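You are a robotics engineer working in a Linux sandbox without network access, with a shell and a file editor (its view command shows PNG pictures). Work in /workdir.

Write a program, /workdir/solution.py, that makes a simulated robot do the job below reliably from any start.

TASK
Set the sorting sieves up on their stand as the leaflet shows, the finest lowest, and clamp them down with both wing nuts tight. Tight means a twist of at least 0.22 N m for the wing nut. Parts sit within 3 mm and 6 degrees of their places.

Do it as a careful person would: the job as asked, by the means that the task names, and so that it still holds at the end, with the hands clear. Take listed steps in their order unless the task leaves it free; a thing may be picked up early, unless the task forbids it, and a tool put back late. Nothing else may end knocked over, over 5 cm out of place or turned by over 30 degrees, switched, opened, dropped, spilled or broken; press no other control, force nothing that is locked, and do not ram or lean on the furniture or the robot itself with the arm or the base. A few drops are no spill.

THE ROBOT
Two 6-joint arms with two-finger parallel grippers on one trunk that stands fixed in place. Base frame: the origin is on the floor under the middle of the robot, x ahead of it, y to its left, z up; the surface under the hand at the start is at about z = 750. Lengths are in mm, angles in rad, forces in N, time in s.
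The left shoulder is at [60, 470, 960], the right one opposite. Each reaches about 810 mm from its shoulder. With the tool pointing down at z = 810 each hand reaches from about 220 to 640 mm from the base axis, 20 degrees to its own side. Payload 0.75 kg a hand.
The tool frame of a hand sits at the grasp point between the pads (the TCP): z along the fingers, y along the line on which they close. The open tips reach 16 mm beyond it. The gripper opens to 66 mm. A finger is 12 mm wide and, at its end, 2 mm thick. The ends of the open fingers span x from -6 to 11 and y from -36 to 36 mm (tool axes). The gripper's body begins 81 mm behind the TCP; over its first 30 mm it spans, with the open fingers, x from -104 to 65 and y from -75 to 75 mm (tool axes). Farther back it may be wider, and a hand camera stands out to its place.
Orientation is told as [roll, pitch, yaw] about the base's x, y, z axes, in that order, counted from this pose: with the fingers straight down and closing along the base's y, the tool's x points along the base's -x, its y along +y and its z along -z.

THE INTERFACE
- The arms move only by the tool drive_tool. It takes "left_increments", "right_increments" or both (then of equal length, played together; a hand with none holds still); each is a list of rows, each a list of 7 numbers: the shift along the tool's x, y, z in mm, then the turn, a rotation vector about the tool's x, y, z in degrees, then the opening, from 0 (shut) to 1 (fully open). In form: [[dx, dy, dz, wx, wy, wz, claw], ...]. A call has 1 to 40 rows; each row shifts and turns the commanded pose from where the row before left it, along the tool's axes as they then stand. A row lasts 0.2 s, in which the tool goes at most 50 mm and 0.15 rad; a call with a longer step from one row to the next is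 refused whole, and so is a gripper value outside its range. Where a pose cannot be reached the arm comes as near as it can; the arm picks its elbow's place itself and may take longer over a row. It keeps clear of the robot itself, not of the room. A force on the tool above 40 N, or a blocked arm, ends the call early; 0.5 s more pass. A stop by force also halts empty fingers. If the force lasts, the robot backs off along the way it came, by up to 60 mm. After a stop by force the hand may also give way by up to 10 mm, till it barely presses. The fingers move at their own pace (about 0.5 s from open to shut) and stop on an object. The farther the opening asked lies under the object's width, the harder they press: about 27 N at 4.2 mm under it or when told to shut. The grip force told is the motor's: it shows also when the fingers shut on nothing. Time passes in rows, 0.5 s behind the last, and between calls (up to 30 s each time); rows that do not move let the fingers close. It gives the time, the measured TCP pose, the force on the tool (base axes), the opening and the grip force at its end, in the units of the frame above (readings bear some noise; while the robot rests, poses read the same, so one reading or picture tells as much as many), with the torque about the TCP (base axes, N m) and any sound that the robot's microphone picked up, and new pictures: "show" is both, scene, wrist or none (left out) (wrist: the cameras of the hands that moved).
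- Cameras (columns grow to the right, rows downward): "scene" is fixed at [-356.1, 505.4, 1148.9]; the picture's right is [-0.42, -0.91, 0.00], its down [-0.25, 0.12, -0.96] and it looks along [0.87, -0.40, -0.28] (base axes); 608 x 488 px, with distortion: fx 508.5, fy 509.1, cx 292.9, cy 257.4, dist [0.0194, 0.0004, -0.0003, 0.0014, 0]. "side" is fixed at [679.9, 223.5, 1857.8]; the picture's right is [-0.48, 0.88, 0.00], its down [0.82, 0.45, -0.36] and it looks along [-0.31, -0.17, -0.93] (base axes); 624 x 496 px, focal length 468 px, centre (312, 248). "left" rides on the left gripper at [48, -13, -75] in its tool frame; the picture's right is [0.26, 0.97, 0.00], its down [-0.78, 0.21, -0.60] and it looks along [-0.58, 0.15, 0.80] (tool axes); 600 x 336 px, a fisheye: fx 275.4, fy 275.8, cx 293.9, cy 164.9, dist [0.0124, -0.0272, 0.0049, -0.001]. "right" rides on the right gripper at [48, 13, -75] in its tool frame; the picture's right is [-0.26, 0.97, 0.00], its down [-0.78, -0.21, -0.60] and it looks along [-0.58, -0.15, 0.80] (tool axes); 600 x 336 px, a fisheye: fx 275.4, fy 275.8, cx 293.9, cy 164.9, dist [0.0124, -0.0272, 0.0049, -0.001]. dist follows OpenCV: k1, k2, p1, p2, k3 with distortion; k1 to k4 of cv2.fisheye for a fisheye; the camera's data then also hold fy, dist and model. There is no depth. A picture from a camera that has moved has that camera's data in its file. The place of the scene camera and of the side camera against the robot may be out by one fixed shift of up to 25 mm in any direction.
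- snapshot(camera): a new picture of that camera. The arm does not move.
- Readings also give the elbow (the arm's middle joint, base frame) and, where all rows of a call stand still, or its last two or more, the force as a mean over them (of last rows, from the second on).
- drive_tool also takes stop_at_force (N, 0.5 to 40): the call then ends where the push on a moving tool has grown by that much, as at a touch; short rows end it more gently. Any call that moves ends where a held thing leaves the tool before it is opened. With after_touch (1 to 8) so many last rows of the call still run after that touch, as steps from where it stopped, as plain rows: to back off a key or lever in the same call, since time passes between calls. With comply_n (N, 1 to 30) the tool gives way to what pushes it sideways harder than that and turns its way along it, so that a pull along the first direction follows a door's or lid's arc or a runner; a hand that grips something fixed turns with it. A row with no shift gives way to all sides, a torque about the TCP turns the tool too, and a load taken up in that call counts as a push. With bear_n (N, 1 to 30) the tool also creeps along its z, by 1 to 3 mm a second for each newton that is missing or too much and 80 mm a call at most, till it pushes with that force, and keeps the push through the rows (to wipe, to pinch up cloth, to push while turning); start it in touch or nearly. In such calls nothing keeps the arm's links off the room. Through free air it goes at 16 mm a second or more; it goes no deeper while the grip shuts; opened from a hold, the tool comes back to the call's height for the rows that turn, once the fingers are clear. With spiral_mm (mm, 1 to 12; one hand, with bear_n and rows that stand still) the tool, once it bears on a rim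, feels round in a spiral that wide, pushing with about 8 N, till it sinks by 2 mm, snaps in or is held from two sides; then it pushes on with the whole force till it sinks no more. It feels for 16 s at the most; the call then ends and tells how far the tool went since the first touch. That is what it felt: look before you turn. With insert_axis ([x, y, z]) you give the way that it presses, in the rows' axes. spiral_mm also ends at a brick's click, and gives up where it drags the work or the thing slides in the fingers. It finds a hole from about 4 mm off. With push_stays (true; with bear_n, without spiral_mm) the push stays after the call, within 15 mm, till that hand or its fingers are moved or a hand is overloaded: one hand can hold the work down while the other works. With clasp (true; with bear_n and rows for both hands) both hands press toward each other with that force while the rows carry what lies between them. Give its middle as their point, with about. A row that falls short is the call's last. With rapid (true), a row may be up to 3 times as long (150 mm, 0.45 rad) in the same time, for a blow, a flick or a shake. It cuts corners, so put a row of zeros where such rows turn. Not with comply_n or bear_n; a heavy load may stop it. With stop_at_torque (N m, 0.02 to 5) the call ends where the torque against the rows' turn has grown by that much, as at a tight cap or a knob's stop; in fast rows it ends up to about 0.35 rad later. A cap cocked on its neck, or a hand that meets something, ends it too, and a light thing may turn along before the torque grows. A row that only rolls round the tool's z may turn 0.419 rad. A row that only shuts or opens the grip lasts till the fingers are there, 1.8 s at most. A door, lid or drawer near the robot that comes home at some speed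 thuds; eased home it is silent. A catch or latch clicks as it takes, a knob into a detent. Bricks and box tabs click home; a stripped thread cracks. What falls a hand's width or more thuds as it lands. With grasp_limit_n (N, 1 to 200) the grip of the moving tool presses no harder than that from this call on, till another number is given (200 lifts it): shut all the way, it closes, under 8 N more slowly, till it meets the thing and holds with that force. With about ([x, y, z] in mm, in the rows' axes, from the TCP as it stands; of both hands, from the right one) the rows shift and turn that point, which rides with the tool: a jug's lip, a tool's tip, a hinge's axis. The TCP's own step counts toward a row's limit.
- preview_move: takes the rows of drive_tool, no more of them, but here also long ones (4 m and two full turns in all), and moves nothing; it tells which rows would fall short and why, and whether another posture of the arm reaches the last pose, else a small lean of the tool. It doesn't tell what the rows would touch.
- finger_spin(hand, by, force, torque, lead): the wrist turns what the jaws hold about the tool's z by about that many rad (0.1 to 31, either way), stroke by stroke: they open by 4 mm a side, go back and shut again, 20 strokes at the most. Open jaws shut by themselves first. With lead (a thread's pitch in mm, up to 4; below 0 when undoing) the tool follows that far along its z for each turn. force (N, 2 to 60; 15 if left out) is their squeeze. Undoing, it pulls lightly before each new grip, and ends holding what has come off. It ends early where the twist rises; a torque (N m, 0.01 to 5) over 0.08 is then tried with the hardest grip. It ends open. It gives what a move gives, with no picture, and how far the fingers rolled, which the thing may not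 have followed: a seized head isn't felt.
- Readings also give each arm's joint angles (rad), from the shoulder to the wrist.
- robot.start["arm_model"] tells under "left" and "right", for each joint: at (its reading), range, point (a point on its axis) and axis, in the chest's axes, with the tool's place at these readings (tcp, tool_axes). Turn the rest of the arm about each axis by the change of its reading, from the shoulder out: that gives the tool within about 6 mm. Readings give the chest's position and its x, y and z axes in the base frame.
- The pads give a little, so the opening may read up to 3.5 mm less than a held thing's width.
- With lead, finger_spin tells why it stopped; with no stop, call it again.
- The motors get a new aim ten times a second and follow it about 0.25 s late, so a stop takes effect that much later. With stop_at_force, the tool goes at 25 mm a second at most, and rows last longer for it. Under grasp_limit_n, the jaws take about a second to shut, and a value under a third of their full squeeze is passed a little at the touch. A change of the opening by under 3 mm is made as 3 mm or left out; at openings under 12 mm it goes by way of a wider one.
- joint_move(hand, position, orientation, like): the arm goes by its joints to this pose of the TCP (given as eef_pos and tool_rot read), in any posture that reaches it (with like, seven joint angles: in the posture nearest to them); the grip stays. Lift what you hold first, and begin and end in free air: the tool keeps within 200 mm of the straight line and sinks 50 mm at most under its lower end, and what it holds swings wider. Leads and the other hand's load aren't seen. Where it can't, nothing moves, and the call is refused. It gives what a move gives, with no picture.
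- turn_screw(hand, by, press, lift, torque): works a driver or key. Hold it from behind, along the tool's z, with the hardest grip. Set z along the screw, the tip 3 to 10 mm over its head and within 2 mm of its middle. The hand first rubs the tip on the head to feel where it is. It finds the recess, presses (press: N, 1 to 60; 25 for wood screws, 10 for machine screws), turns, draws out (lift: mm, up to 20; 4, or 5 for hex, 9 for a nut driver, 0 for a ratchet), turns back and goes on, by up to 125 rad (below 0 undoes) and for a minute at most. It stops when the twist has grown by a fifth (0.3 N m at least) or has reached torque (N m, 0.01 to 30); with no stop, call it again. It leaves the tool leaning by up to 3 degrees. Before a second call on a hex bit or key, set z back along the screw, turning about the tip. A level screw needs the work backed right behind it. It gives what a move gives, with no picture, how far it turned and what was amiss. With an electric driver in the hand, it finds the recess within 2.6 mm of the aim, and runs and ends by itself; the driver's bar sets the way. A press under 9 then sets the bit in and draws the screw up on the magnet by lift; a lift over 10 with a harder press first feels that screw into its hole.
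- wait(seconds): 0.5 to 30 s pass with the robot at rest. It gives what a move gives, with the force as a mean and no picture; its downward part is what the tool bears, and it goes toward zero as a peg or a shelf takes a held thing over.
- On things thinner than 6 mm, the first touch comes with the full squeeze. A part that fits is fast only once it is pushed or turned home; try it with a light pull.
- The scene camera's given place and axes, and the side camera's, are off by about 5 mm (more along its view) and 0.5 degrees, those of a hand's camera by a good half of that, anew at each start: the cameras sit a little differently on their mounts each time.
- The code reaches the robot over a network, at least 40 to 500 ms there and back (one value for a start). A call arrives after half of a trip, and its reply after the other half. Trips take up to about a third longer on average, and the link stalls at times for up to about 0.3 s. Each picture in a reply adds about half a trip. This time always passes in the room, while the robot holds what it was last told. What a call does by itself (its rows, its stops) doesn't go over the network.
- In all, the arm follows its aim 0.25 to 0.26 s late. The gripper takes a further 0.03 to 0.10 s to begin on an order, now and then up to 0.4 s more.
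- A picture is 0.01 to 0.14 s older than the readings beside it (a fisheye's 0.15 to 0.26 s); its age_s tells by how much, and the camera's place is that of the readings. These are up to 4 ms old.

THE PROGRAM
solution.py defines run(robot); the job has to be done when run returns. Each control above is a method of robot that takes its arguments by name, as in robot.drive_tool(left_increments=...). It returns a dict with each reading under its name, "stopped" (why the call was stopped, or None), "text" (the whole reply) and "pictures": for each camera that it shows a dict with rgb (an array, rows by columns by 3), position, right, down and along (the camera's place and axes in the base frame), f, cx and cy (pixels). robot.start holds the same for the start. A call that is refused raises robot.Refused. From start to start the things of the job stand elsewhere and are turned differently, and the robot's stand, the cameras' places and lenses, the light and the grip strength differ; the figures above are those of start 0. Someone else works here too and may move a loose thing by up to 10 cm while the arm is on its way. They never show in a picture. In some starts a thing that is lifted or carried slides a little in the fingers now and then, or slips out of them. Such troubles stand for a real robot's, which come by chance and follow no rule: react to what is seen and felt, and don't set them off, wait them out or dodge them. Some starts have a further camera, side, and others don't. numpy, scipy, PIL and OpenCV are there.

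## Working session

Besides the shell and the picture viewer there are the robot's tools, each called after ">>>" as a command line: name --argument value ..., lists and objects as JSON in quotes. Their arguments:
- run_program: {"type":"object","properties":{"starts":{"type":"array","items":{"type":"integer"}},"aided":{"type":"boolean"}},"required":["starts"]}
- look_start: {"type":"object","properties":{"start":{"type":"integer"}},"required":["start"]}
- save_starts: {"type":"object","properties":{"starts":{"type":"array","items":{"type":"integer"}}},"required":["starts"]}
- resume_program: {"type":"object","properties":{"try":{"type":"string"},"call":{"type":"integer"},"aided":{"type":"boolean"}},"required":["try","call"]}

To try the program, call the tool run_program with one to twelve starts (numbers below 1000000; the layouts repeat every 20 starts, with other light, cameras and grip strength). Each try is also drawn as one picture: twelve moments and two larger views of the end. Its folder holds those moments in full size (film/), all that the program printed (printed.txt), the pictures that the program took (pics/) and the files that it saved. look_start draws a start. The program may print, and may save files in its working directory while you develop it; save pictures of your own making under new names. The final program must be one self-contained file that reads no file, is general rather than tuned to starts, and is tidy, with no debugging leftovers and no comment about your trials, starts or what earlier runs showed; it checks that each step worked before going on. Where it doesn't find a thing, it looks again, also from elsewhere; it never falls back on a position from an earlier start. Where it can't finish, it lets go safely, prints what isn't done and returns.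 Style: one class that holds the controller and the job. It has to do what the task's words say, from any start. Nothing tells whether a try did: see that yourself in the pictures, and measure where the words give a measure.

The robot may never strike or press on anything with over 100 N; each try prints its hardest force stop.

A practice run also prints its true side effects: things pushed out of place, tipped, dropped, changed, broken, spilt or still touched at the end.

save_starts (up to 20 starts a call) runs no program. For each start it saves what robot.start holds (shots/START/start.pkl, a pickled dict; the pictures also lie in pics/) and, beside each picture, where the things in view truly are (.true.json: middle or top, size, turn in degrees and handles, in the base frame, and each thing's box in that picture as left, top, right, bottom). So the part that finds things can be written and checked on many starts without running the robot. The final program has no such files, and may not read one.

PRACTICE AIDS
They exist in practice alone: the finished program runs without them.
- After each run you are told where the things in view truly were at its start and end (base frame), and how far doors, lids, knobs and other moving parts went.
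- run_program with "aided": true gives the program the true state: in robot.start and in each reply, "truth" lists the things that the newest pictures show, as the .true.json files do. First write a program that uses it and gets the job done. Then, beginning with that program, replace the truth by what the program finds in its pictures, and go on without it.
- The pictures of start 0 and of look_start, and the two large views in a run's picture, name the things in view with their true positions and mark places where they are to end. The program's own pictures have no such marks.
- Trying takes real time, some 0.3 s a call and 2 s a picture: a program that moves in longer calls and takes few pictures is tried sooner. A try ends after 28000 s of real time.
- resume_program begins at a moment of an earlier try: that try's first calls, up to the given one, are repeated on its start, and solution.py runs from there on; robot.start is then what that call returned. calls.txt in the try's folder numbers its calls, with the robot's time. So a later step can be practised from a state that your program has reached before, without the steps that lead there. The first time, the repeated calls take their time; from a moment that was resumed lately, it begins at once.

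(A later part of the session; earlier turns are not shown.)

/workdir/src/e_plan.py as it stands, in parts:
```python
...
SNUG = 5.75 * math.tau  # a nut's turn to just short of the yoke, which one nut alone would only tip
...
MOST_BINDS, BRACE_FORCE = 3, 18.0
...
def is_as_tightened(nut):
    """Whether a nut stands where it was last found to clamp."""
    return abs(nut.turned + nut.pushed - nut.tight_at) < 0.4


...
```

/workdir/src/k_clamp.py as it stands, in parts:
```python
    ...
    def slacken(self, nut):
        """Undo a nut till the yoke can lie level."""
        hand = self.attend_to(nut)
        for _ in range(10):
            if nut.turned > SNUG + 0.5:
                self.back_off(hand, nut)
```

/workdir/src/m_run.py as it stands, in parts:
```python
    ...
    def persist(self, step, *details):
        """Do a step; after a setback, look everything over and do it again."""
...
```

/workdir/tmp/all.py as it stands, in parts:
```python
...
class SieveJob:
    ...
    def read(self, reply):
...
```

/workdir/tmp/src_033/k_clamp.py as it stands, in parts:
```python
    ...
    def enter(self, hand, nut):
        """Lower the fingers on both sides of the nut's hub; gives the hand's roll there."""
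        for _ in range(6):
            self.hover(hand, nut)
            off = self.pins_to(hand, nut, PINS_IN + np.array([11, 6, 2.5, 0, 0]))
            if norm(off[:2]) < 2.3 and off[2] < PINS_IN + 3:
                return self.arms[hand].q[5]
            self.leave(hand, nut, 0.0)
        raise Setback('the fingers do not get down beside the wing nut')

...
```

```bash
cd /workdir; ls src; wc -l src/*; cat src/k_clamp.py
```

```text
a_geom.py
b_solids.py
c_models.py
d_vision.py
d_w.py
e_plan.py
f_core.py
g_move.py
h_find.py
i_job.py
j_stand.py
k_clamp.py
m_run.py
   204 src/a_geom.py
   122 src/b_solids.py
    78 src/c_models.py
   250 src/d_vision.py
    85 src/d_w.py
   154 src/e_plan.py
   219 src/f_core.py
   158 src/g_move.py
   214 src/h_find.py
   196 src/i_job.py
    75 src/j_stand.py
   203 src/k_clamp.py
    65 src/m_run.py
  2023 total

    # ------------------------------------------------------------ turning the nuts

    def place_nut(self, nut, yaw):
        """Note a nut's pose on its rod from how far it has been turned."""
        nut.T = upright(carry(self.stand.T, (0, nut.side * ROD_OFFSET, nut.height - PITCH * nut.turned / math.tau)), yaw)

    def turning_posture(self, nut):
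        """The hand that stands most upright over a nut with its elbow well bent, and its joint readings there."""
        for lean, hand in itertools.product(np.arange(4, 40) * DEG, HANDS):
            R = hand_axes(heading(nut.T[:3, 3] - SHOULDER[hand]), lean)
            q = self.joints_for(hand, pose(R, carry(nut.T, PINS_OUT * Z) - R @ PINS))
            if q[2] > max(0.7, 1.3 - 1.5 * lean) and joint_room(q) > 0.03:
                return hand, q
        raise Setback('no hand reaches the wing nut')

    def brace(self, hand, sweep):
        """Set the shut fingers on the stand's plate, clear of the room that the other hand sweeps."""
        corners = [(-36, 44 * side, PLATE_HEIGHT + 6) for side in (-1, 1)]
        hold = self.easiest_hold(hand, corners, FINGERTIP, 0, np.vstack([self.room_extent(), sweep]))
        self.reach_for(hand, hold, 0)
        self.glide(hand, shifted(self.stand.T @ hold, -7 * Z), 15, learn=False)
        self.press(hand)

    def press(self, hand):
        q = self.arms[hand].q
        step = jacobian(hand, q, carry(self.tool(hand), FINGERTIP))[2] * -BRACE_FORCE / JOINT_STIFFNESS
        self.follow(hand, list(np.linspace(q, q + step, 7)[1:]), learn=False)

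    def work_nut(self, hand, path, learn=False, **options):
        """Move the hand that turns a nut; tells whether it got there. A stop ends the other hand's push."""
        stopped = self.follow(hand, path, learn, harmless=('torque grew', 'left the tool'), **options)
        if stopped:
            self.press(OTHER[hand])
        return not stopped

    def with_pins_at(self, hand, q, point, joints=(1, 3, 4)):
        """The posture q, changed in these joints alone so that the point lies between the fingers."""
        q, joints = q.copy(), list(joints)
        for _ in range(2):
            here = carry(self.tool(hand, q), PINS)
            q[joints] += np.linalg.lstsq(jacobian(hand, q, here)[:3, joints], point - here, rcond=None)[0]
        return q

    def pins_off(self, hand, nut):
        """How far the fingers' middle is from a nut's axis, and how high over its foot."""
        off = carry(self.tool(hand), PINS) - nut.T[:3, 3]
        return norm(off[:2]), off[2]

    def pins_to(self, hand, nut, heights, learn=False):
        """Move the fingers along a nut's axis."""
        q = self.arms[hand].q
        self.work_nut(hand, [self.with_pins_at(hand, q, carry(nut.T, height * Z)) for height in heights], learn)

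    def torque(self, hand):
        return -self.arms[hand].moment @ self.tool(hand)[:3, 2]

    def roll(self, hand, nut, to, limit):
        """Roll the hand about the line midway between its fingers; tells whether it got there."""
        arm, point = self.arms[hand], carry(self.tool(hand), PINS)
        path = [self.with_pins_at(hand, np.r_[arm.q[:5], angle], point, (3, 4))
                for angle in np.linspace(arm.q[5], to, 2 + int(abs(to - arm.q[5]) / 0.14))[1:]]
        free = self.work_nut(hand, path, stop_at_torque=limit)
        rolled = arm.q[5] - nut.entered_at
        nut.pushed = np.clip(nut.pushed, rolled - FREE_PLAY, rolled + FREE_PLAY)
        return free

    def hover(self, hand, nut, way=1):
        """Hold the fingers over both sides of the wings, with room to roll on (1) or back (-1)."""
        arm, wings = self.arms[hand], compass(heading(nut.T[:3, 0]) - nut.pushed)
        angle = min(way * np.arange(-2.7, 0.45, 0.03), key=lambda a: abs(self.tool(hand, np.r_[arm.q[:5], a])[:3, 1] @ wings))
        if abs(angle - arm.q[5]) > 0.2:
            self.play(hand, [arm.aim @ upright((0, 0, 0), (angle - arm.q[5]) * share) for share in (0.5, 1)])
        if (np.abs(arm.q - nut.posture)[[0, 2]] > (0.018, 0.05)).any():
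            q = self.with_pins_at(hand, np.r_[nut.posture[:5], arm.q[5]], carry(nut.T, (PINS_OUT + 2) * Z))
            self.work_nut(hand, list(np.linspace(arm.q, q, 4)[1:]), learn=True)
        for _ in range(2):
            aside, height = self.pins_off(hand, nut)
            if aside > 1.6 or abs(height - PINS_OUT) > 6:
                self.pins_to(hand, nut, [PINS_OUT - 3] * 2, learn=True)

    def see_wings(self, hand, nut):
        """Look just where a nut is, and how far it has followed the hand."""
        self.hover(hand, nut)
        view, expected, poses = self.look(hand, drift=1.5), heading(nut.T[:3, 0]) - nut.pushed, []
        nut.turned += nut.pushed
        slip, nut.pushed = np.clip(nut.pushed / 2, -45 * DEG, 45 * DEG), 0.0
        for yaw in np.arange(0, 180, 9) * DEG:
            self.place_nut(nut, yaw)
            poses.append(nut.T)
        best = best_fit(nut, poses, [view], self.things, 4, 6)
        self.place_nut(nut, expected)
        if belief(best) < 0.4:
            raise Setback('the wing nut is not to be seen on its rod')
        nut.turned += wrap(expected - heading(best.T[:3, 0]) + slip, math.pi) - slip
        nut.T = upright(best.T[:3, 3], heading(best.T[:3, 0]))

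    def enter(self, hand, nut, way=1):
        """Lower the fingers on both sides of a nut's hub."""
        for _ in range(5):
            self.hover(hand, nut, way)
            for heights in ([11, 6, 2.5, 0, 0], [0, 0], [0, 0], [0, 0]):
                self.pins_to(hand, nut, PINS_IN + np.array(heights))
                aside, height = self.pins_off(hand, nut)
                if aside < 2.5 and -3.5 < height - PINS_IN < 2.5:
                    nut.entered_at = self.arms[hand].q[5]
                    return
                if aside > 4:
                    break
            self.leave(hand, nut)
        raise Setback('the fingers do not get down beside the wing nut')

    def leave(self, hand, nut):
        self.arms[hand].claw = RUNNING_OPENING / FULL_OPENING
        for extra in (0, 2, 4, 6):
            height = self.pins_off(hand, nut)[1]
            if height < PINS_OUT - 6:
                self.pins_to(hand, nut, np.linspace(height + 4, PINS_OUT + extra, 4))
        self.see_wings(hand, nut)

    def attend_to(self, nut):
        """Bring one hand over a nut and hold the stand down with the other; gives the first."""
        self.clear_hands()
        self.place_nut(nut, heading(nut.T[:3, 0]))
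        hand, q = self.turning_posture(nut)
        nut.posture, self.arms[hand].claw = q, 1.0
        self.travel(hand, shifted(self.tool(hand, q), 10 * Z))
        self.check_stand(self.look(hand, drift=2))
        self.fingers(hand, RUNNING_OPENING, grasp_limit_n=200)
        self.brace(OTHER[hand], np.vstack([self.arm_extent(hand, np.r_[q[:5], a]) for a in np.arange(-2.8, 2.9, 0.4)]))
        self.see_wings(hand, nut)
        return hand

    def let_up(self, hand, nut, way=1):
        """Take the load off the fingers and lift them out."""
        self.fingers(hand, RUNNING_OPENING + 5)
        self.roll(hand, nut, self.arms[hand].q[5] - 0.4 * way, 1.0)
        self.leave(hand, nut)

    def run_on(self, hand, nut, by):
        """Turn a free nut on in one quick stroke; tells whether it stayed free."""
        self.enter(hand, nut)
        free = self.roll(hand, nut, min(nut.entered_at + FREE_PLAY + min(by, LONGEST_STROKE), LAST_ROLL), 0.3)
        nut.drags += [self.torque(hand)] * free
        self.leave(hand, nut)
        return free

    def back_off(self, hand, nut):
        nut.rise, nut.tight_at = [], math.inf
        self.enter(hand, nut, -1)
        self.fingers(hand, TIGHTENING_OPENING)
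        self.roll(hand, nut, nut.entered_at - FREE_PLAY - 1.0, 1.0)
        self.let_up(hand, nut, -1)

    def feel_on(self, hand, nut, binds):
        """Turn a nut on in small steps till two readings in a row show that it holds; tells whether it clamps.

        A nut that clamps has stiffened bit by bit. One that stops all at once only binds, and one that stiffens
        too early may do so; they are given more twist each time."""
        self.enter(hand, nut)
        self.fingers(hand, TIGHTENING_OPENING)
        angle = nut.entered_at + FREE_PLAY - 0.2
        end, torque, nut.twist, clamps = min(angle + LONGEST_STROKE, LAST_ROLL), 0.0, 0.0, False
        while angle < end and self.pins_off(hand, nut)[0] < 8 and self.roll(hand, nut, angle, 1.0):
            before, torque = torque, self.torque(hand) - np.median(nut.drags)
            nut.twist = min(before, torque)
            if torque < TIGHT:
                nut.rise.append(torque)
            gradual = sum(earlier > ASKED_TWIST for earlier in nut.rise[-12:]) > 2
            far_enough = nut.turned + nut.pushed > SNUG or binds == MOST_BINDS
            clamps = nut.twist > TIGHT and (is_as_tightened(nut) or gradual and far_enough)
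            if clamps or nut.twist > TIGHT + 0.15 * binds:
                break
            angle += min(np.interp(max(before, torque), (0.1, 0.2, TIGHT), (0.2, 0.05, 0.03)), 0.05 + nut.pushed / 4)
        self.let_up(hand, nut)
        return clamps

    def screw(self, nut, tight):
        """Turn a nut down till it is about to bear on the yoke, or on till it clamps; back it off where it binds."""
        hand, binds = self.attend_to(nut), 0
        for _ in range(40):
            left = SNUG - nut.turned
            if left < 0.4 and not tight:
                return
            if left > 0.4 and nut.twist < 0.15 and self.run_on(hand, nut, left):
                continue
            if self.feel_on(hand, nut, binds):
                nut.tight_at = nut.turned
                return
            if nut.twist > TIGHT:
                print(f'A wing nut binds after {nut.turned / math.tau:.1f} turns.')
                if binds == MOST_BINDS:
                    return
                binds += 1
                self.back_off(hand, nut)
        raise Setback('the wing nut does not come tight')

    def slacken(self, nut):
        """Undo a nut till the yoke can lie level."""
        hand = self.attend_to(nut)
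        for _ in range(10):
            if nut.turned > SNUG + 0.5:
                self.back_off(hand, nut)
```

```bash
cd /workdir; cat src/m_run.py; diff -r tmp/src_038 src | head -300
```

```text
    # ------------------------------------------------------------ the job

    def persist(self, step, *details):
        """Do a step; after a setback, look everything over and do it again."""
        for attempt in range(9):
            try:
                if attempt and step != self.first_survey:
                    self.clear_hands()
                    self.survey()
                return step(*details)
            except Setback as setback:
                print(f'Setback: {setback}.')
        raise Setback('the same step keeps failing')

    def assemble(self):
        self.persist(self.first_survey)
        while self.loose:
            if self.loose[0].kind == 'nut':
                self.persist(self.survey)
            self.persist(self.install, self.loose[0])
            self.loose.pop(0)

    def clamp(self):
        """Run one nut down, then tighten them in turn till one proves tight as it is; level the yoke if one binds."""
        nut, other = self.nuts.values()
        self.persist(self.draw_stand_near)
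        self.persist(self.screw, other, False)
        for attempt in range(8):
            tight_at = nut.tight_at
            self.persist(self.screw, nut, True)
            if abs(nut.turned - tight_at) < 0.4 and is_as_tightened(nut) and is_as_tightened(other):
                return
            if attempt < 5 and not is_as_tightened(nut) and other.turned > SNUG + 1:
                self.persist(self.slacken, other)
            else:
                nut, other = other, nut
        raise Setback('the wing nuts do not both clamp')

    def stand_back(self):
        self.clear_hands()
        for hand in HANDS:
            self.travel(hand, REST[hand])

    def work(self):
        undone = []
        try:
            self.assemble()
            self.clamp()
        except Setback:
            undone += [f'the {part.name} is not on the stand' for part in self.loose] + ['the clamp is not tight']
        for step, failure in ((self.put_stand_back, 'the stand is not back in its place'), (self.stand_back, 'the hands are not clear')):
            try:
                self.persist(step)
            except Setback:
                undone.append(failure)
        if undone:
            print(f'Not done: {", ".join(undone)}.')
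        else:
            twists = ' and '.join(f'{nut.twist:.2f} N m after {nut.turned / math.tau:.1f} turns' for nut in self.nuts.values())
            print(f'Done: the sieves are stacked, and the wing nuts hold {twists}.')


def run(robot):
    SieveJob(robot).work()
diff -r tmp/src_038/e_plan.py src/e_plan.py
11,12c11,13
< SNUG_TURNS = 5.75  # just short of the yoke, which one nut alone would only tip
< TIGHT, BRACE_FORCE = 0.34, 18.0  # N m on top of a free nut's torque, and N
---
> SNUG = 5.75 * math.tau  # a nut's turn to just short of the yoke, which one nut alone would only tip
> ASKED_TWIST, TIGHT = 0.22, 0.34  # N m on top of a free nut's torque
> MOST_BINDS, BRACE_FORCE = 3, 18.0
28a30,34
> 
> 
> def is_as_tightened(nut):
>     """Whether a nut stands where it was last found to clamp."""
>     return abs(nut.turned + nut.pushed - nut.tight_at) < 0.4
diff -r tmp/src_038/i_job.py src/i_job.py
161c161,162
<             part.turned, part.pushed, part.twist, part.drags = 0.0, 0.0, 0.0, [0.1]
---
>             part.turned, part.pushed, part.tight_at = 0.0, 0.0, math.inf
>             part.twist, part.rise, part.drags = 0.0, [], [0.1]
diff -r tmp/src_038/k_clamp.py src/k_clamp.py
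64c64,65
<         nut.pushed = max(nut.pushed, arm.q[5] - nut.entered_at - FREE_PLAY)
---
>         rolled = arm.q[5] - nut.entered_at
>         nut.pushed = np.clip(nut.pushed, rolled - FREE_PLAY, rolled + FREE_PLAY)
67,68c68,69
<     def hover(self, hand, nut):
<         """Hold the fingers over both sides of the wings, with room to roll on."""
---
>     def hover(self, hand, nut, way=1):
>         """Hold the fingers over both sides of the wings, with room to roll on (1) or back (-1)."""
70c71
<         angle = min(np.arange(-2.7, 0.45, 0.03), key=lambda a: abs(self.tool(hand, np.r_[arm.q[:5], a])[:3, 1] @ wings))
---
>         angle = min(way * np.arange(-2.7, 0.45, 0.03), key=lambda a: abs(self.tool(hand, np.r_[arm.q[:5], a])[:3, 1] @ wings))
86c87
<         slip, nut.pushed = min(45 * DEG, nut.pushed / 2), 0.0
---
>         slip, nut.pushed = np.clip(nut.pushed / 2, -45 * DEG, 45 * DEG), 0.0
97c98
<     def enter(self, hand, nut):
---
>     def enter(self, hand, nut, way=1):
100c101
<             self.hover(hand, nut)
---
>             self.hover(hand, nut, way)
133,137c134,183
<     def run_down(self, hand, nut):
<         """Turn a nut down its rod, stroke by stroke, till it is about to bear on the yoke."""
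<         for _ in range(30):
<             left = SNUG_TURNS * math.tau - nut.turned
<             if left < 0.4:
---
>     def let_up(self, hand, nut, way=1):
>         """Take the load off the fingers and lift them out."""
>         self.fingers(hand, RUNNING_OPENING + 5)
>         self.roll(hand, nut, self.arms[hand].q[5] - 0.4 * way, 1.0)
>         self.leave(hand, nut)
> 
>     def run_on(self, hand, nut, by):
>         """Turn a free nut on in one quick stroke; tells whether it stayed free."""
>         self.enter(hand, nut)
>         free = self.roll(hand, nut, min(nut.entered_at + FREE_PLAY + min(by, LONGEST_STROKE), LAST_ROLL), 0.3)
>         nut.drags += [self.torque(hand)] * free
>         self.leave(hand, nut)
>         return free
> 
>     def back_off(self, hand, nut):
>         nut.rise, nut.tight_at = [], math.inf
>         self.enter(hand, nut, -1)
>         self.fingers(hand, TIGHTENING_OPENING)
>         self.roll(hand, nut, nut.entered_at - FREE_PLAY - 1.0, 1.0)
>         self.let_up(hand, nut, -1)
> 
>     def feel_on(self, hand, nut, binds):
>         """Turn a nut on in small steps till two readings in a row show that it holds; tells whether it clamps.
> 
>         A nut that clamps has stiffened bit by bit. One that stops all at once only binds, and one that stiffens
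>         too early may do so; they are given more twist each time."""
>         self.enter(hand, nut)
>         self.fingers(hand, TIGHTENING_OPENING)
>         angle = nut.entered_at + FREE_PLAY - 0.2
>         end, torque, nut.twist, clamps = min(angle + LONGEST_STROKE, LAST_ROLL), 0.0, 0.0, False
>         while angle < end and self.pins_off(hand, nut)[0] < 8 and self.roll(hand, nut, angle, 1.0):
>             before, torque = torque, self.torque(hand) - np.median(nut.drags)
>             nut.twist = min(before, torque)
>             if torque < TIGHT:
>                 nut.rise.append(torque)
>             gradual = sum(earlier > ASKED_TWIST for earlier in nut.rise[-12:]) > 2
>             far_enough = nut.turned + nut.pushed > SNUG or binds == MOST_BINDS
>             clamps = nut.twist > TIGHT and (is_as_tightened(nut) or gradual and far_enough)
>             if clamps or nut.twist > TIGHT + 0.15 * binds:
>                 break
>             angle += min(np.interp(max(before, torque), (0.1, 0.2, TIGHT), (0.2, 0.05, 0.03)), 0.05 + nut.pushed / 4)
>         self.let_up(hand, nut)
>         return clamps
> 
>     def screw(self, nut, tight):
>         """Turn a nut down till it is about to bear on the yoke, or on till it clamps; back it off where it binds."""
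>         hand, binds = self.attend_to(nut), 0
>         for _ in range(40):
>             left = SNUG - nut.turned
>             if left < 0.4 and not tight:
139,143c185,188
<             self.enter(hand, nut)
<             free = self.roll(hand, nut, min(nut.entered_at + FREE_PLAY + min(left, LONGEST_STROKE), LAST_ROLL), 0.3)
<             nut.drags += [self.torque(hand)] * free
<             self.leave(hand, nut)
<             if not free and left < math.tau:
---
>             if left > 0.4 and nut.twist < 0.15 and self.run_on(hand, nut, left):
>                 continue
>             if self.feel_on(hand, nut, binds):
>                 nut.tight_at = nut.turned
145,162d189
<         raise Setback('the wing nut does not run down its rod')
< 
<     def tighten(self, hand, nut):
<         """Turn a nut on in small steps till two readings in a row show that it is tight."""
<         arm, drag, step = self.arms[hand], np.median(nut.drags), 0.05 if nut.twist > TIGHT else 0.1
<         for _ in range(10):
<             self.enter(hand, nut)
<             self.fingers(hand, TIGHTENING_OPENING)
<             angle, torques = nut.entered_at + FREE_PLAY - 0.2, [0.0]
<             end = min(angle + LONGEST_STROKE, LAST_ROLL)
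<             while (angle < end and min(torques[-2:]) < TIGHT and self.pins_off(hand, nut)[0] < 8
<                    and self.roll(hand, nut, angle, 1.0)):
<                 torques.append(self.torque(hand) - drag)
<                 angle += 0.03 if torques[-1] > TIGHT else 2 * step if len(torques) > 4 and max(torques[-2:]) < 0.12 else step
<             self.fingers(hand, RUNNING_OPENING + 5)
<             self.roll(hand, nut, arm.q[5] - 0.4, 1.0)
<             self.leave(hand, nut)
<             nut.twist = min(torques[-2:])
164c191,195
<                 return
---
>                 print(f'A wing nut binds after {nut.turned / math.tau:.1f} turns.')
>                 if binds == MOST_BINDS:
>                     return
>                 binds += 1
>                 self.back_off(hand, nut)
167c198,199
<     def screw(self, nut, tight):
---
>     def slacken(self, nut):
>         """Undo a nut till the yoke can lie level."""
169,171c201,203
<         self.run_down(hand, nut)
<         if tight:
<             self.tighten(hand, nut)
---
>         for _ in range(10):
>             if nut.turned > SNUG + 0.5:
>                 self.back_off(hand, nut)
diff -r tmp/src_038/m_run.py src/m_run.py
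25,26c25,26
<         """Run one nut down, tighten the other against it, then tighten and try both in turn."""
<         first, second = self.nuts.values()
---
>         """Run one nut down, then tighten them in turn till one proves tight as it is; level the yoke if one binds."""
>         nut, other = self.nuts.values()
28,29c28,38
<         for nut, tight in ((second, False), (first, True), (second, True), (first, True)):
<             self.persist(self.screw, nut, tight)
---
>         self.persist(self.screw, other, False)
>         for attempt in range(8):
>             tight_at = nut.tight_at
>             self.persist(self.screw, nut, True)
>             if abs(nut.turned - tight_at) < 0.4 and is_as_tightened(nut) and is_as_tightened(other):
>                 return
>             if attempt < 5 and not is_as_tightened(nut) and other.turned > SNUG + 1:
>                 self.persist(self.slacken, other)
>             else:
>                 nut, other = other, nut
>         raise Setback('the wing nuts do not both clamp')
```

```bash
cd /workdir; cp -r src tmp/src_ed9; cat > tmp/ed10.py <<'EOF'
exec(open('/workdir/dev/ed.py').read())
import re
p='/workdir/src/k_clamp.py'
s=open(p).read()
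i=s.index('\n    def slacken(self, nut):')
s=s[:i]
open(p,'w').write(s)
p='/workdir/src/m_run.py'
s=open(p).read()
s=s.replace('till one proves tight as it is; level the yoke if one binds."""','till one proves tight as it is."""')
s=s.replace('''        for attempt in range(8):
            tight_at = nut.tight_at''','''        for _ in range(6):
            tight_at = nut.tight_at''')
s=s.replace('''            if attempt < 5 and not is_as_tightened(nut) and other.turned > SNUG + 1:
                self.persist(self.slacken, other)
            else:
                nut, other = other, nut
''','''            nut, other = other, nut
''')
open(p,'w').write(s)
p='/workdir/src/e_plan.py'
s=open(p).read()
s=s.replace('MOST_BINDS, BRACE_FORCE = 3, 18.0','MOST_BINDS, BRACE_FORCE = 2, 18.0')
open(p,'w').write(s)
EOF
python3 tmp/ed10.py; diff -r tmp/src_ed9 src; sed -n 1,40p src/e_plan.py; cat dev/dry.sh; tail -c 300 src/k_clamp.py
```

```text
diff -r tmp/src_ed9/e_plan.py src/e_plan.py
13c13
< MOST_BINDS, BRACE_FORCE = 3, 18.0
---
> MOST_BINDS, BRACE_FORCE = 2, 18.0
diff -r tmp/src_ed9/k_clamp.py src/k_clamp.py
197,203d196
< 
<     def slacken(self, nut):
<         """Undo a nut till the yoke can lie level."""
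<         hand = self.attend_to(nut)
<         for _ in range(10):
<             if nut.turned > SNUG + 0.5:
<                 self.back_off(hand, nut)
diff -r tmp/src_ed9/m_run.py src/m_run.py
25c25
<         """Run one nut down, then tighten them in turn till one proves tight as it is; level the yoke if one binds."""
---
>         """Run one nut down, then tighten them in turn till one proves tight as it is."""
29c29
<         for attempt in range(8):
---
>         for _ in range(6):
34,37c34
<             if attempt < 5 and not is_as_tightened(nut) and other.turned > SNUG + 1:
<                 self.persist(self.slacken, other)
<             else:
<                 nut, other = other, nut
---
>             nut, other = other, nut
# ---------------------------------------------------------------- planning

OPENING = {'sieve': 26.0, 'lid': 40.0, 'yoke': 54.0, 'nut': 42.0}
ROUND = ('sieve', 'lid')
APPROACH, FULL_PACE = 45.0, 44.0
# A nut is turned with the fingers part open: set down beside its hub, each one pushes a wing round.
PINS, PINS_IN, PINS_OUT = np.array([3.3, 0.0, 11.0]), 14.0, 34.0
RUNNING_OPENING, TIGHTENING_OPENING = 22.5, 17.5
FREE_PLAY, LAST_ROLL = 51 * DEG, 2.8
LONGEST_STROKE = 150 * DEG  # under half a turn, so that the wings show how far the nut went
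SNUG = 5.75 * math.tau  # a nut's turn to just short of the yoke, which one nut alone would only tip
ASKED_TWIST, TIGHT = 0.22, 0.34  # N m on top of a free nut's torque
MOST_BINDS, BRACE_FORCE = 2, 18.0
EASY_REACH = 580.0  # from a shoulder to a nut over which the hand stands nearly upright
PAD_MIDDLE, ROD_OPENING = np.array([3.0, 0.0, 7.0]), 22.0
WORK_AREA, BETWEEN_HANDS = np.array([[450.0, 0.0, BOARD_TOP], [370.0, 0.0, BOARD_TOP]])
FIRST_LOOK = {hand: pose(hand_axes(0.26 * side, -0.14, 0.0), (290, 150 * side, 1050)) for hand, side in SIDE.items()}
# From where the left hand looks the board over: its place on the board's axes, then yaw, lean and heading in degrees.
SURVEY = [(-90, 170, 206, 65, 22, -60), (-100, 180, 206, -60, 15, -45), (-170, 300, 201, -75, 0, 0),
          (-50, 240, 201, 0, 30, -135), (-200, 150, 261, -15, 20, -45)]
REST = {hand: pose(hand_axes(-0.5 * side), (320, 330 * side, 1000)) for hand, side in SIDE.items()}


def tips_at(point, R):
    return pose(R, np.asarray(point, float) - R @ FINGERTIP)


def is_lying(T):
    return T[2, 2] < 0.8


def is_as_tightened(nut):
    """Whether a nut stands where it was last found to clamp."""
    return abs(nut.turned + nut.pushed - nut.tight_at) < 0.4


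def lying_grasps(T):
    """Grasps of a lying nut, by its wing tips or else its hub's ends, the fingers' corners on the ground."""
    def corner_at(point, R):
        return tips_at(point - 4.5 * math.tanh(3 * R[:, 0] @ down) * R[:, 0], R)
cd /workdir; (python3 dev/fake.py "${1:-[1,4,5,7,8,12,13,14,16,17]}" > tmp/f1.txt 2>&1 & python3 dev/fake.py "${2:-[0,2,3,6,9,10,11,15,18,19]}" > tmp/f2.txt 2>&1; wait); cat tmp/f1.txt tmp/f2.txt | grep -v calls | sed 's/Done: the sieves.*/ DONE/; s/: the [a-z]* [a-z]* is not on.*//' | cut -c1-260
 if nut.twist > TIGHT:
                print(f'A wing nut binds after {nut.turned / math.tau:.1f} turns.')
                if binds == MOST_BINDS:
                    return
                binds += 1
                self.back_off(hand, nut)
        raise Setback('the wing nut does not come tight')
```

```bash
cd /workdir; time SEED=1 timeout 560 bash dev/dry.sh 2>&1 | tail -40
```

```text
1: cap:r1.8 cap:l1.3 fis:l1.1 mes:l1.6 cos:l0.7 sil:l0.9 cly:l2.1 win:r1.9 win:l1.0 win:r0.6 win:r1.5 r44 r40 slid [-110.   -0.] Tl18/0.86 r52 Tl7/1.16 r32 Tl18/0.88 r56 Tl6/1.15 r32 r44 r48 slid [110.  -0.] DONE
4: cap:r2.0 fis:l1.3 mes:l1.4 cos:l0.9 sil:l1.1 cly:l2.1 win:l1.1 win:l0.8 win:r0.7 win:r1.1 r44 r40 slid [-110.   -0.] Tr17/0.87 r36 Tl11/1.03 r32 Tr17/0.88 r36 Tl11/1.05 r32 r44 r44 slid [110.  -0.] DONE
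5: cap:r0.6 fis:r1.1 mes:r0.4 cos:l0.9 sil:l1.1 cly:r1.4 win:l1.7 win:l0.8 win:r1.3 win:r0.4 r44 r44 slid [-60.  -0.] Tr4/1.20 r36 Tr16/0.91 r52 Tr4/1.21 r36 Tr16/0.93 r52 r40 r44 slid [42.  0.] DONE
7: cap:r1.1 fis:r1.3 mes:r0.5 cos:l1.2 sil:l1.4 cly:r1.5 win:r1.9 win:r1.0 win:r2.2 win:r0.8 r44 r44 slid [-110.   -0.] Tr14/0.94 r52 Tr4/1.28 r36 Tr14/0.96 r52 Tr4/1.29 r32 r44 r44 slid [110.  -0.] DONE
8: cap:r1.7 fis:l1.7 mes:r1.1 cos:l1.2 sil:l1.4 cly:r2.2 win:r1.2 win:r0.9 win:r1.0 win:r1.6 r44 r48 slid [-110.   -0.] Tl16/0.90 r36 Tr12/1.01 r32 Tl16/0.92 r32 Tr12/1.02 r32 r44 r44 slid [110.   0.] DONE
12: cap:r1.1 fis:l1.1 mes:r0.6 cos:l0.7 sil:l0.9 cly:r1.5 win:r2.3 win:r1.0 win:r0.8 win:r1.7 win:r0.9 Tl17/0.87 r36 Tr13/0.98 r36 Tl17/0.89 r32 Tr13/1.00 r32 DONE
13: cap:r0.7 fis:r0.3 mes:r0.3 cos:l1.1 sil:l1.2 cly:r1.3 win:r1.6 win:r1.9 win:r0.5 Tr10/1.07 r48 Tr4/1.42 r32 Tr10/1.09 r52 Tr4/1.43 r32 DONE
14: cap:r2.2 fis:l1.2 mes:r1.5 cos:l0.9 sil:l1.1 cly:r3.9 cly:r3.0 win:l1.1 win:l0.8 win:r8.2 win:r0.6 win:r1.1 r44 r40 slid [-110.   -0.] Tr17/0.87 r36 Tl11/1.03 r32 Tr17/0.88 r36 Tl11/1.05 r32 r44 r44 slid [110.   0.] DONE
16: cap:r1.1 fis:r1.4 mes:r0.6 cos:r0.6 sil:r2.7 cly:r1.6 win:r0.5 win:r0.6 win:r0.9 r48 r40 slid [-105.   -0.] Tr14/0.95 r52 Tr4/1.22 r36 Tr14/0.97 r52 Tr4/1.23 r32 r52 r44 slid [105.   0.] DONE
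17: cap:r0.8 fis:r1.2 mes:r0.4 cos:l1.0 sil:l1.1 cly:r1.4 win:r3.1 win:r0.9 win:r0.5 win:r0.6 win:r0.6 r44 r44 slid [-60.  -0.] Tr16/0.91 r52 Tr4/1.20 r32 Tr16/0.93 r52 Tr4/1.21 r32 r40 r44 slid [42.  0.] DONE
0: cap:r1.1 fis:l1.2 mes:r0.5 cos:l0.7 sil:l0.9 cly:r1.5 win:r1.5 win:r0.7 win:r2.4 win:r0.8 Tl17/0.87 r36 Tr13/0.98 r36 Tl17/0.89 r32 Tr13/1.00 r32 DONE
2: cap:r1.1 fis:l1.1 mes:r0.6 cos:l0.7 sil:l0.9 cly:r1.6 win:r4.1 win:r1.8 win:r0.5 win:r1.6 win:r0.8 Tl17/0.87 r36 Tr13/0.98 r36 Tl17/0.89 r32 Tr13/1.00 r32 DONE
3: cap:r1.5 fis:l1.2 mes:l1.0 cos:l0.7 sil:l0.8 cly:l1.7 win:r0.7 win:r0.8 win:l1.2 win:l0.7 r44 r40 slid [-90.  -0.] Tl8/1.10 r36 Tr14/0.94 r36 Tl8/1.12 r32 Tr14/0.96 r36 r40 r44 slid [90. -0.] DONE
6: cap:r1.1 fis:r1.2 mes:r0.5 cos:l1.2 sil:l1.4 cly:r1.5 win:r1.6 win:r0.5 win:r1.1 win:r0.8 r44 r44 slid [-110.   -0.] Tr14/0.94 r52 Tr4/1.28 r36 Tr14/0.96 r52 Tr4/1.29 r32 r44 r44 slid [110.  -0.] DONE
9: cap:r1.1 fis:l1.2 mes:r0.5 cos:l0.7 sil:l0.9 cly:r1.5 win:l2.2 win:l0.8 win:l0.5 win:r2.2 win:r0.4 Tr13/0.98 r36 Tl17/0.87 r32 Tr13/1.00 r36 Tl17/0.89 r32 DONE
10: cap:r1.5 fis:l1.2 mes:r1.1 cos:l0.6 sil:l0.9 cly:l1.6 win:l2.4 win:l0.9 win:l0.6 win:r0.8 win:r0.7 r44 r40 slid [-90.  -0.] Tr14/0.94 r36 Tl8/1.10 r32 Tr14/0.96 r36 Tl8/1.12 r32 r40 r44 slid [90.  0.] DONE
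11: cap:r1.1 fis:l1.1 mes:r0.5 cos:l0.7 sil:l0.9 cly:r1.5 win:l3.3 win:l1.0 win:l0.6 win:r0.7 win:r0.4 Tr13/0.98 r36 Tl17/0.87 r32 Tr13/1.00 r36 Tl17/0.89 r32 DONE
15: cap:r1.1 fis:l1.1 mes:r0.6 cos:l0.7 sil:l0.9 cly:r1.5 win:r3.0 win:r0.7 win:r0.5 win:r0.6 win:r0.8 Tl17/0.87 r36 Tr13/0.98 r36 Tl17/0.89 r32 Tr13/1.00 r32 DONE
18: cap:r1.1 fis:l1.1 mes:r0.5 cos:l0.7 sil:l0.9 cly:r1.7 win:r1.2 win:r1.0 win:r0.7 win:r0.8 Tl17/0.87 r36 Tr13/0.98 r36 Tl17/0.89 r36 Tr13/1.00 r32 DONE
19: cap:r1.1 fis:l1.2 mes:r0.5 cos:l0.7 sil:l0.9 cly:r1.5 win:r1.1 win:r0.9 win:r0.8 Tl17/0.87 r36 Tr13/0.98 r36 Tl17/0.89 r36 Tr13/1.00 r32 DONE
real	4m1.459s
user	7m6.092s
sys	0m23.648s
```

```bash
cd /workdir; cat src/*.py > solution.py; cp solution.py tmp/solution_044.py; rm -rf tmp/src_044; cp -r src tmp/src_044; python3 - <<'EOF'
import ast,re,collections
s=open('/workdir/solution.py').read()
t=ast.parse(s)
names=[]
for n in ast.walk(t):
    if isinstance(n,(ast.FunctionDef,ast.ClassDef)): names.append(n.name)
for n in t.body:
    if isinstance(n,ast.Assign):
        for x in ast.walk(n.targets[0]):
            if isinstance(x,ast.Name): names.append(x.id)
    if isinstance(n,(ast.Import,ast.ImportFrom)):
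        names+= [a.asname or a.name for a in n.names]
print('unused:',[n for n in names if len(re.findall(r'\b'+re.escape(n)+r'\b',s))<2])
print('lines',s.count('\n'),'longest',max(map(len,s.split('\n'))))
print([l for l in s.split('\n') if re.search(r'open\(|truth|pickle|imwrite|start \d|trial|debug',l)])
print([n.name for n in t.body if isinstance(n,ast.ClassDef)])
EOF
```

```text
unused: ['run', '__init__']
lines 2013 longest 137
['    def is_open(self, grid):', '        scores = np.array([outline_score(values, weights, piece, yaw, 4) for yaw in yaws]) * self.is_open(grid)', '        score = (local_mean(values, weights + 0.5, 3.5) - 1.5 * local_mean(values, weights + 0.5, 12)) * self.is_open(grid)']
['Setback', 'SieveJob']
```

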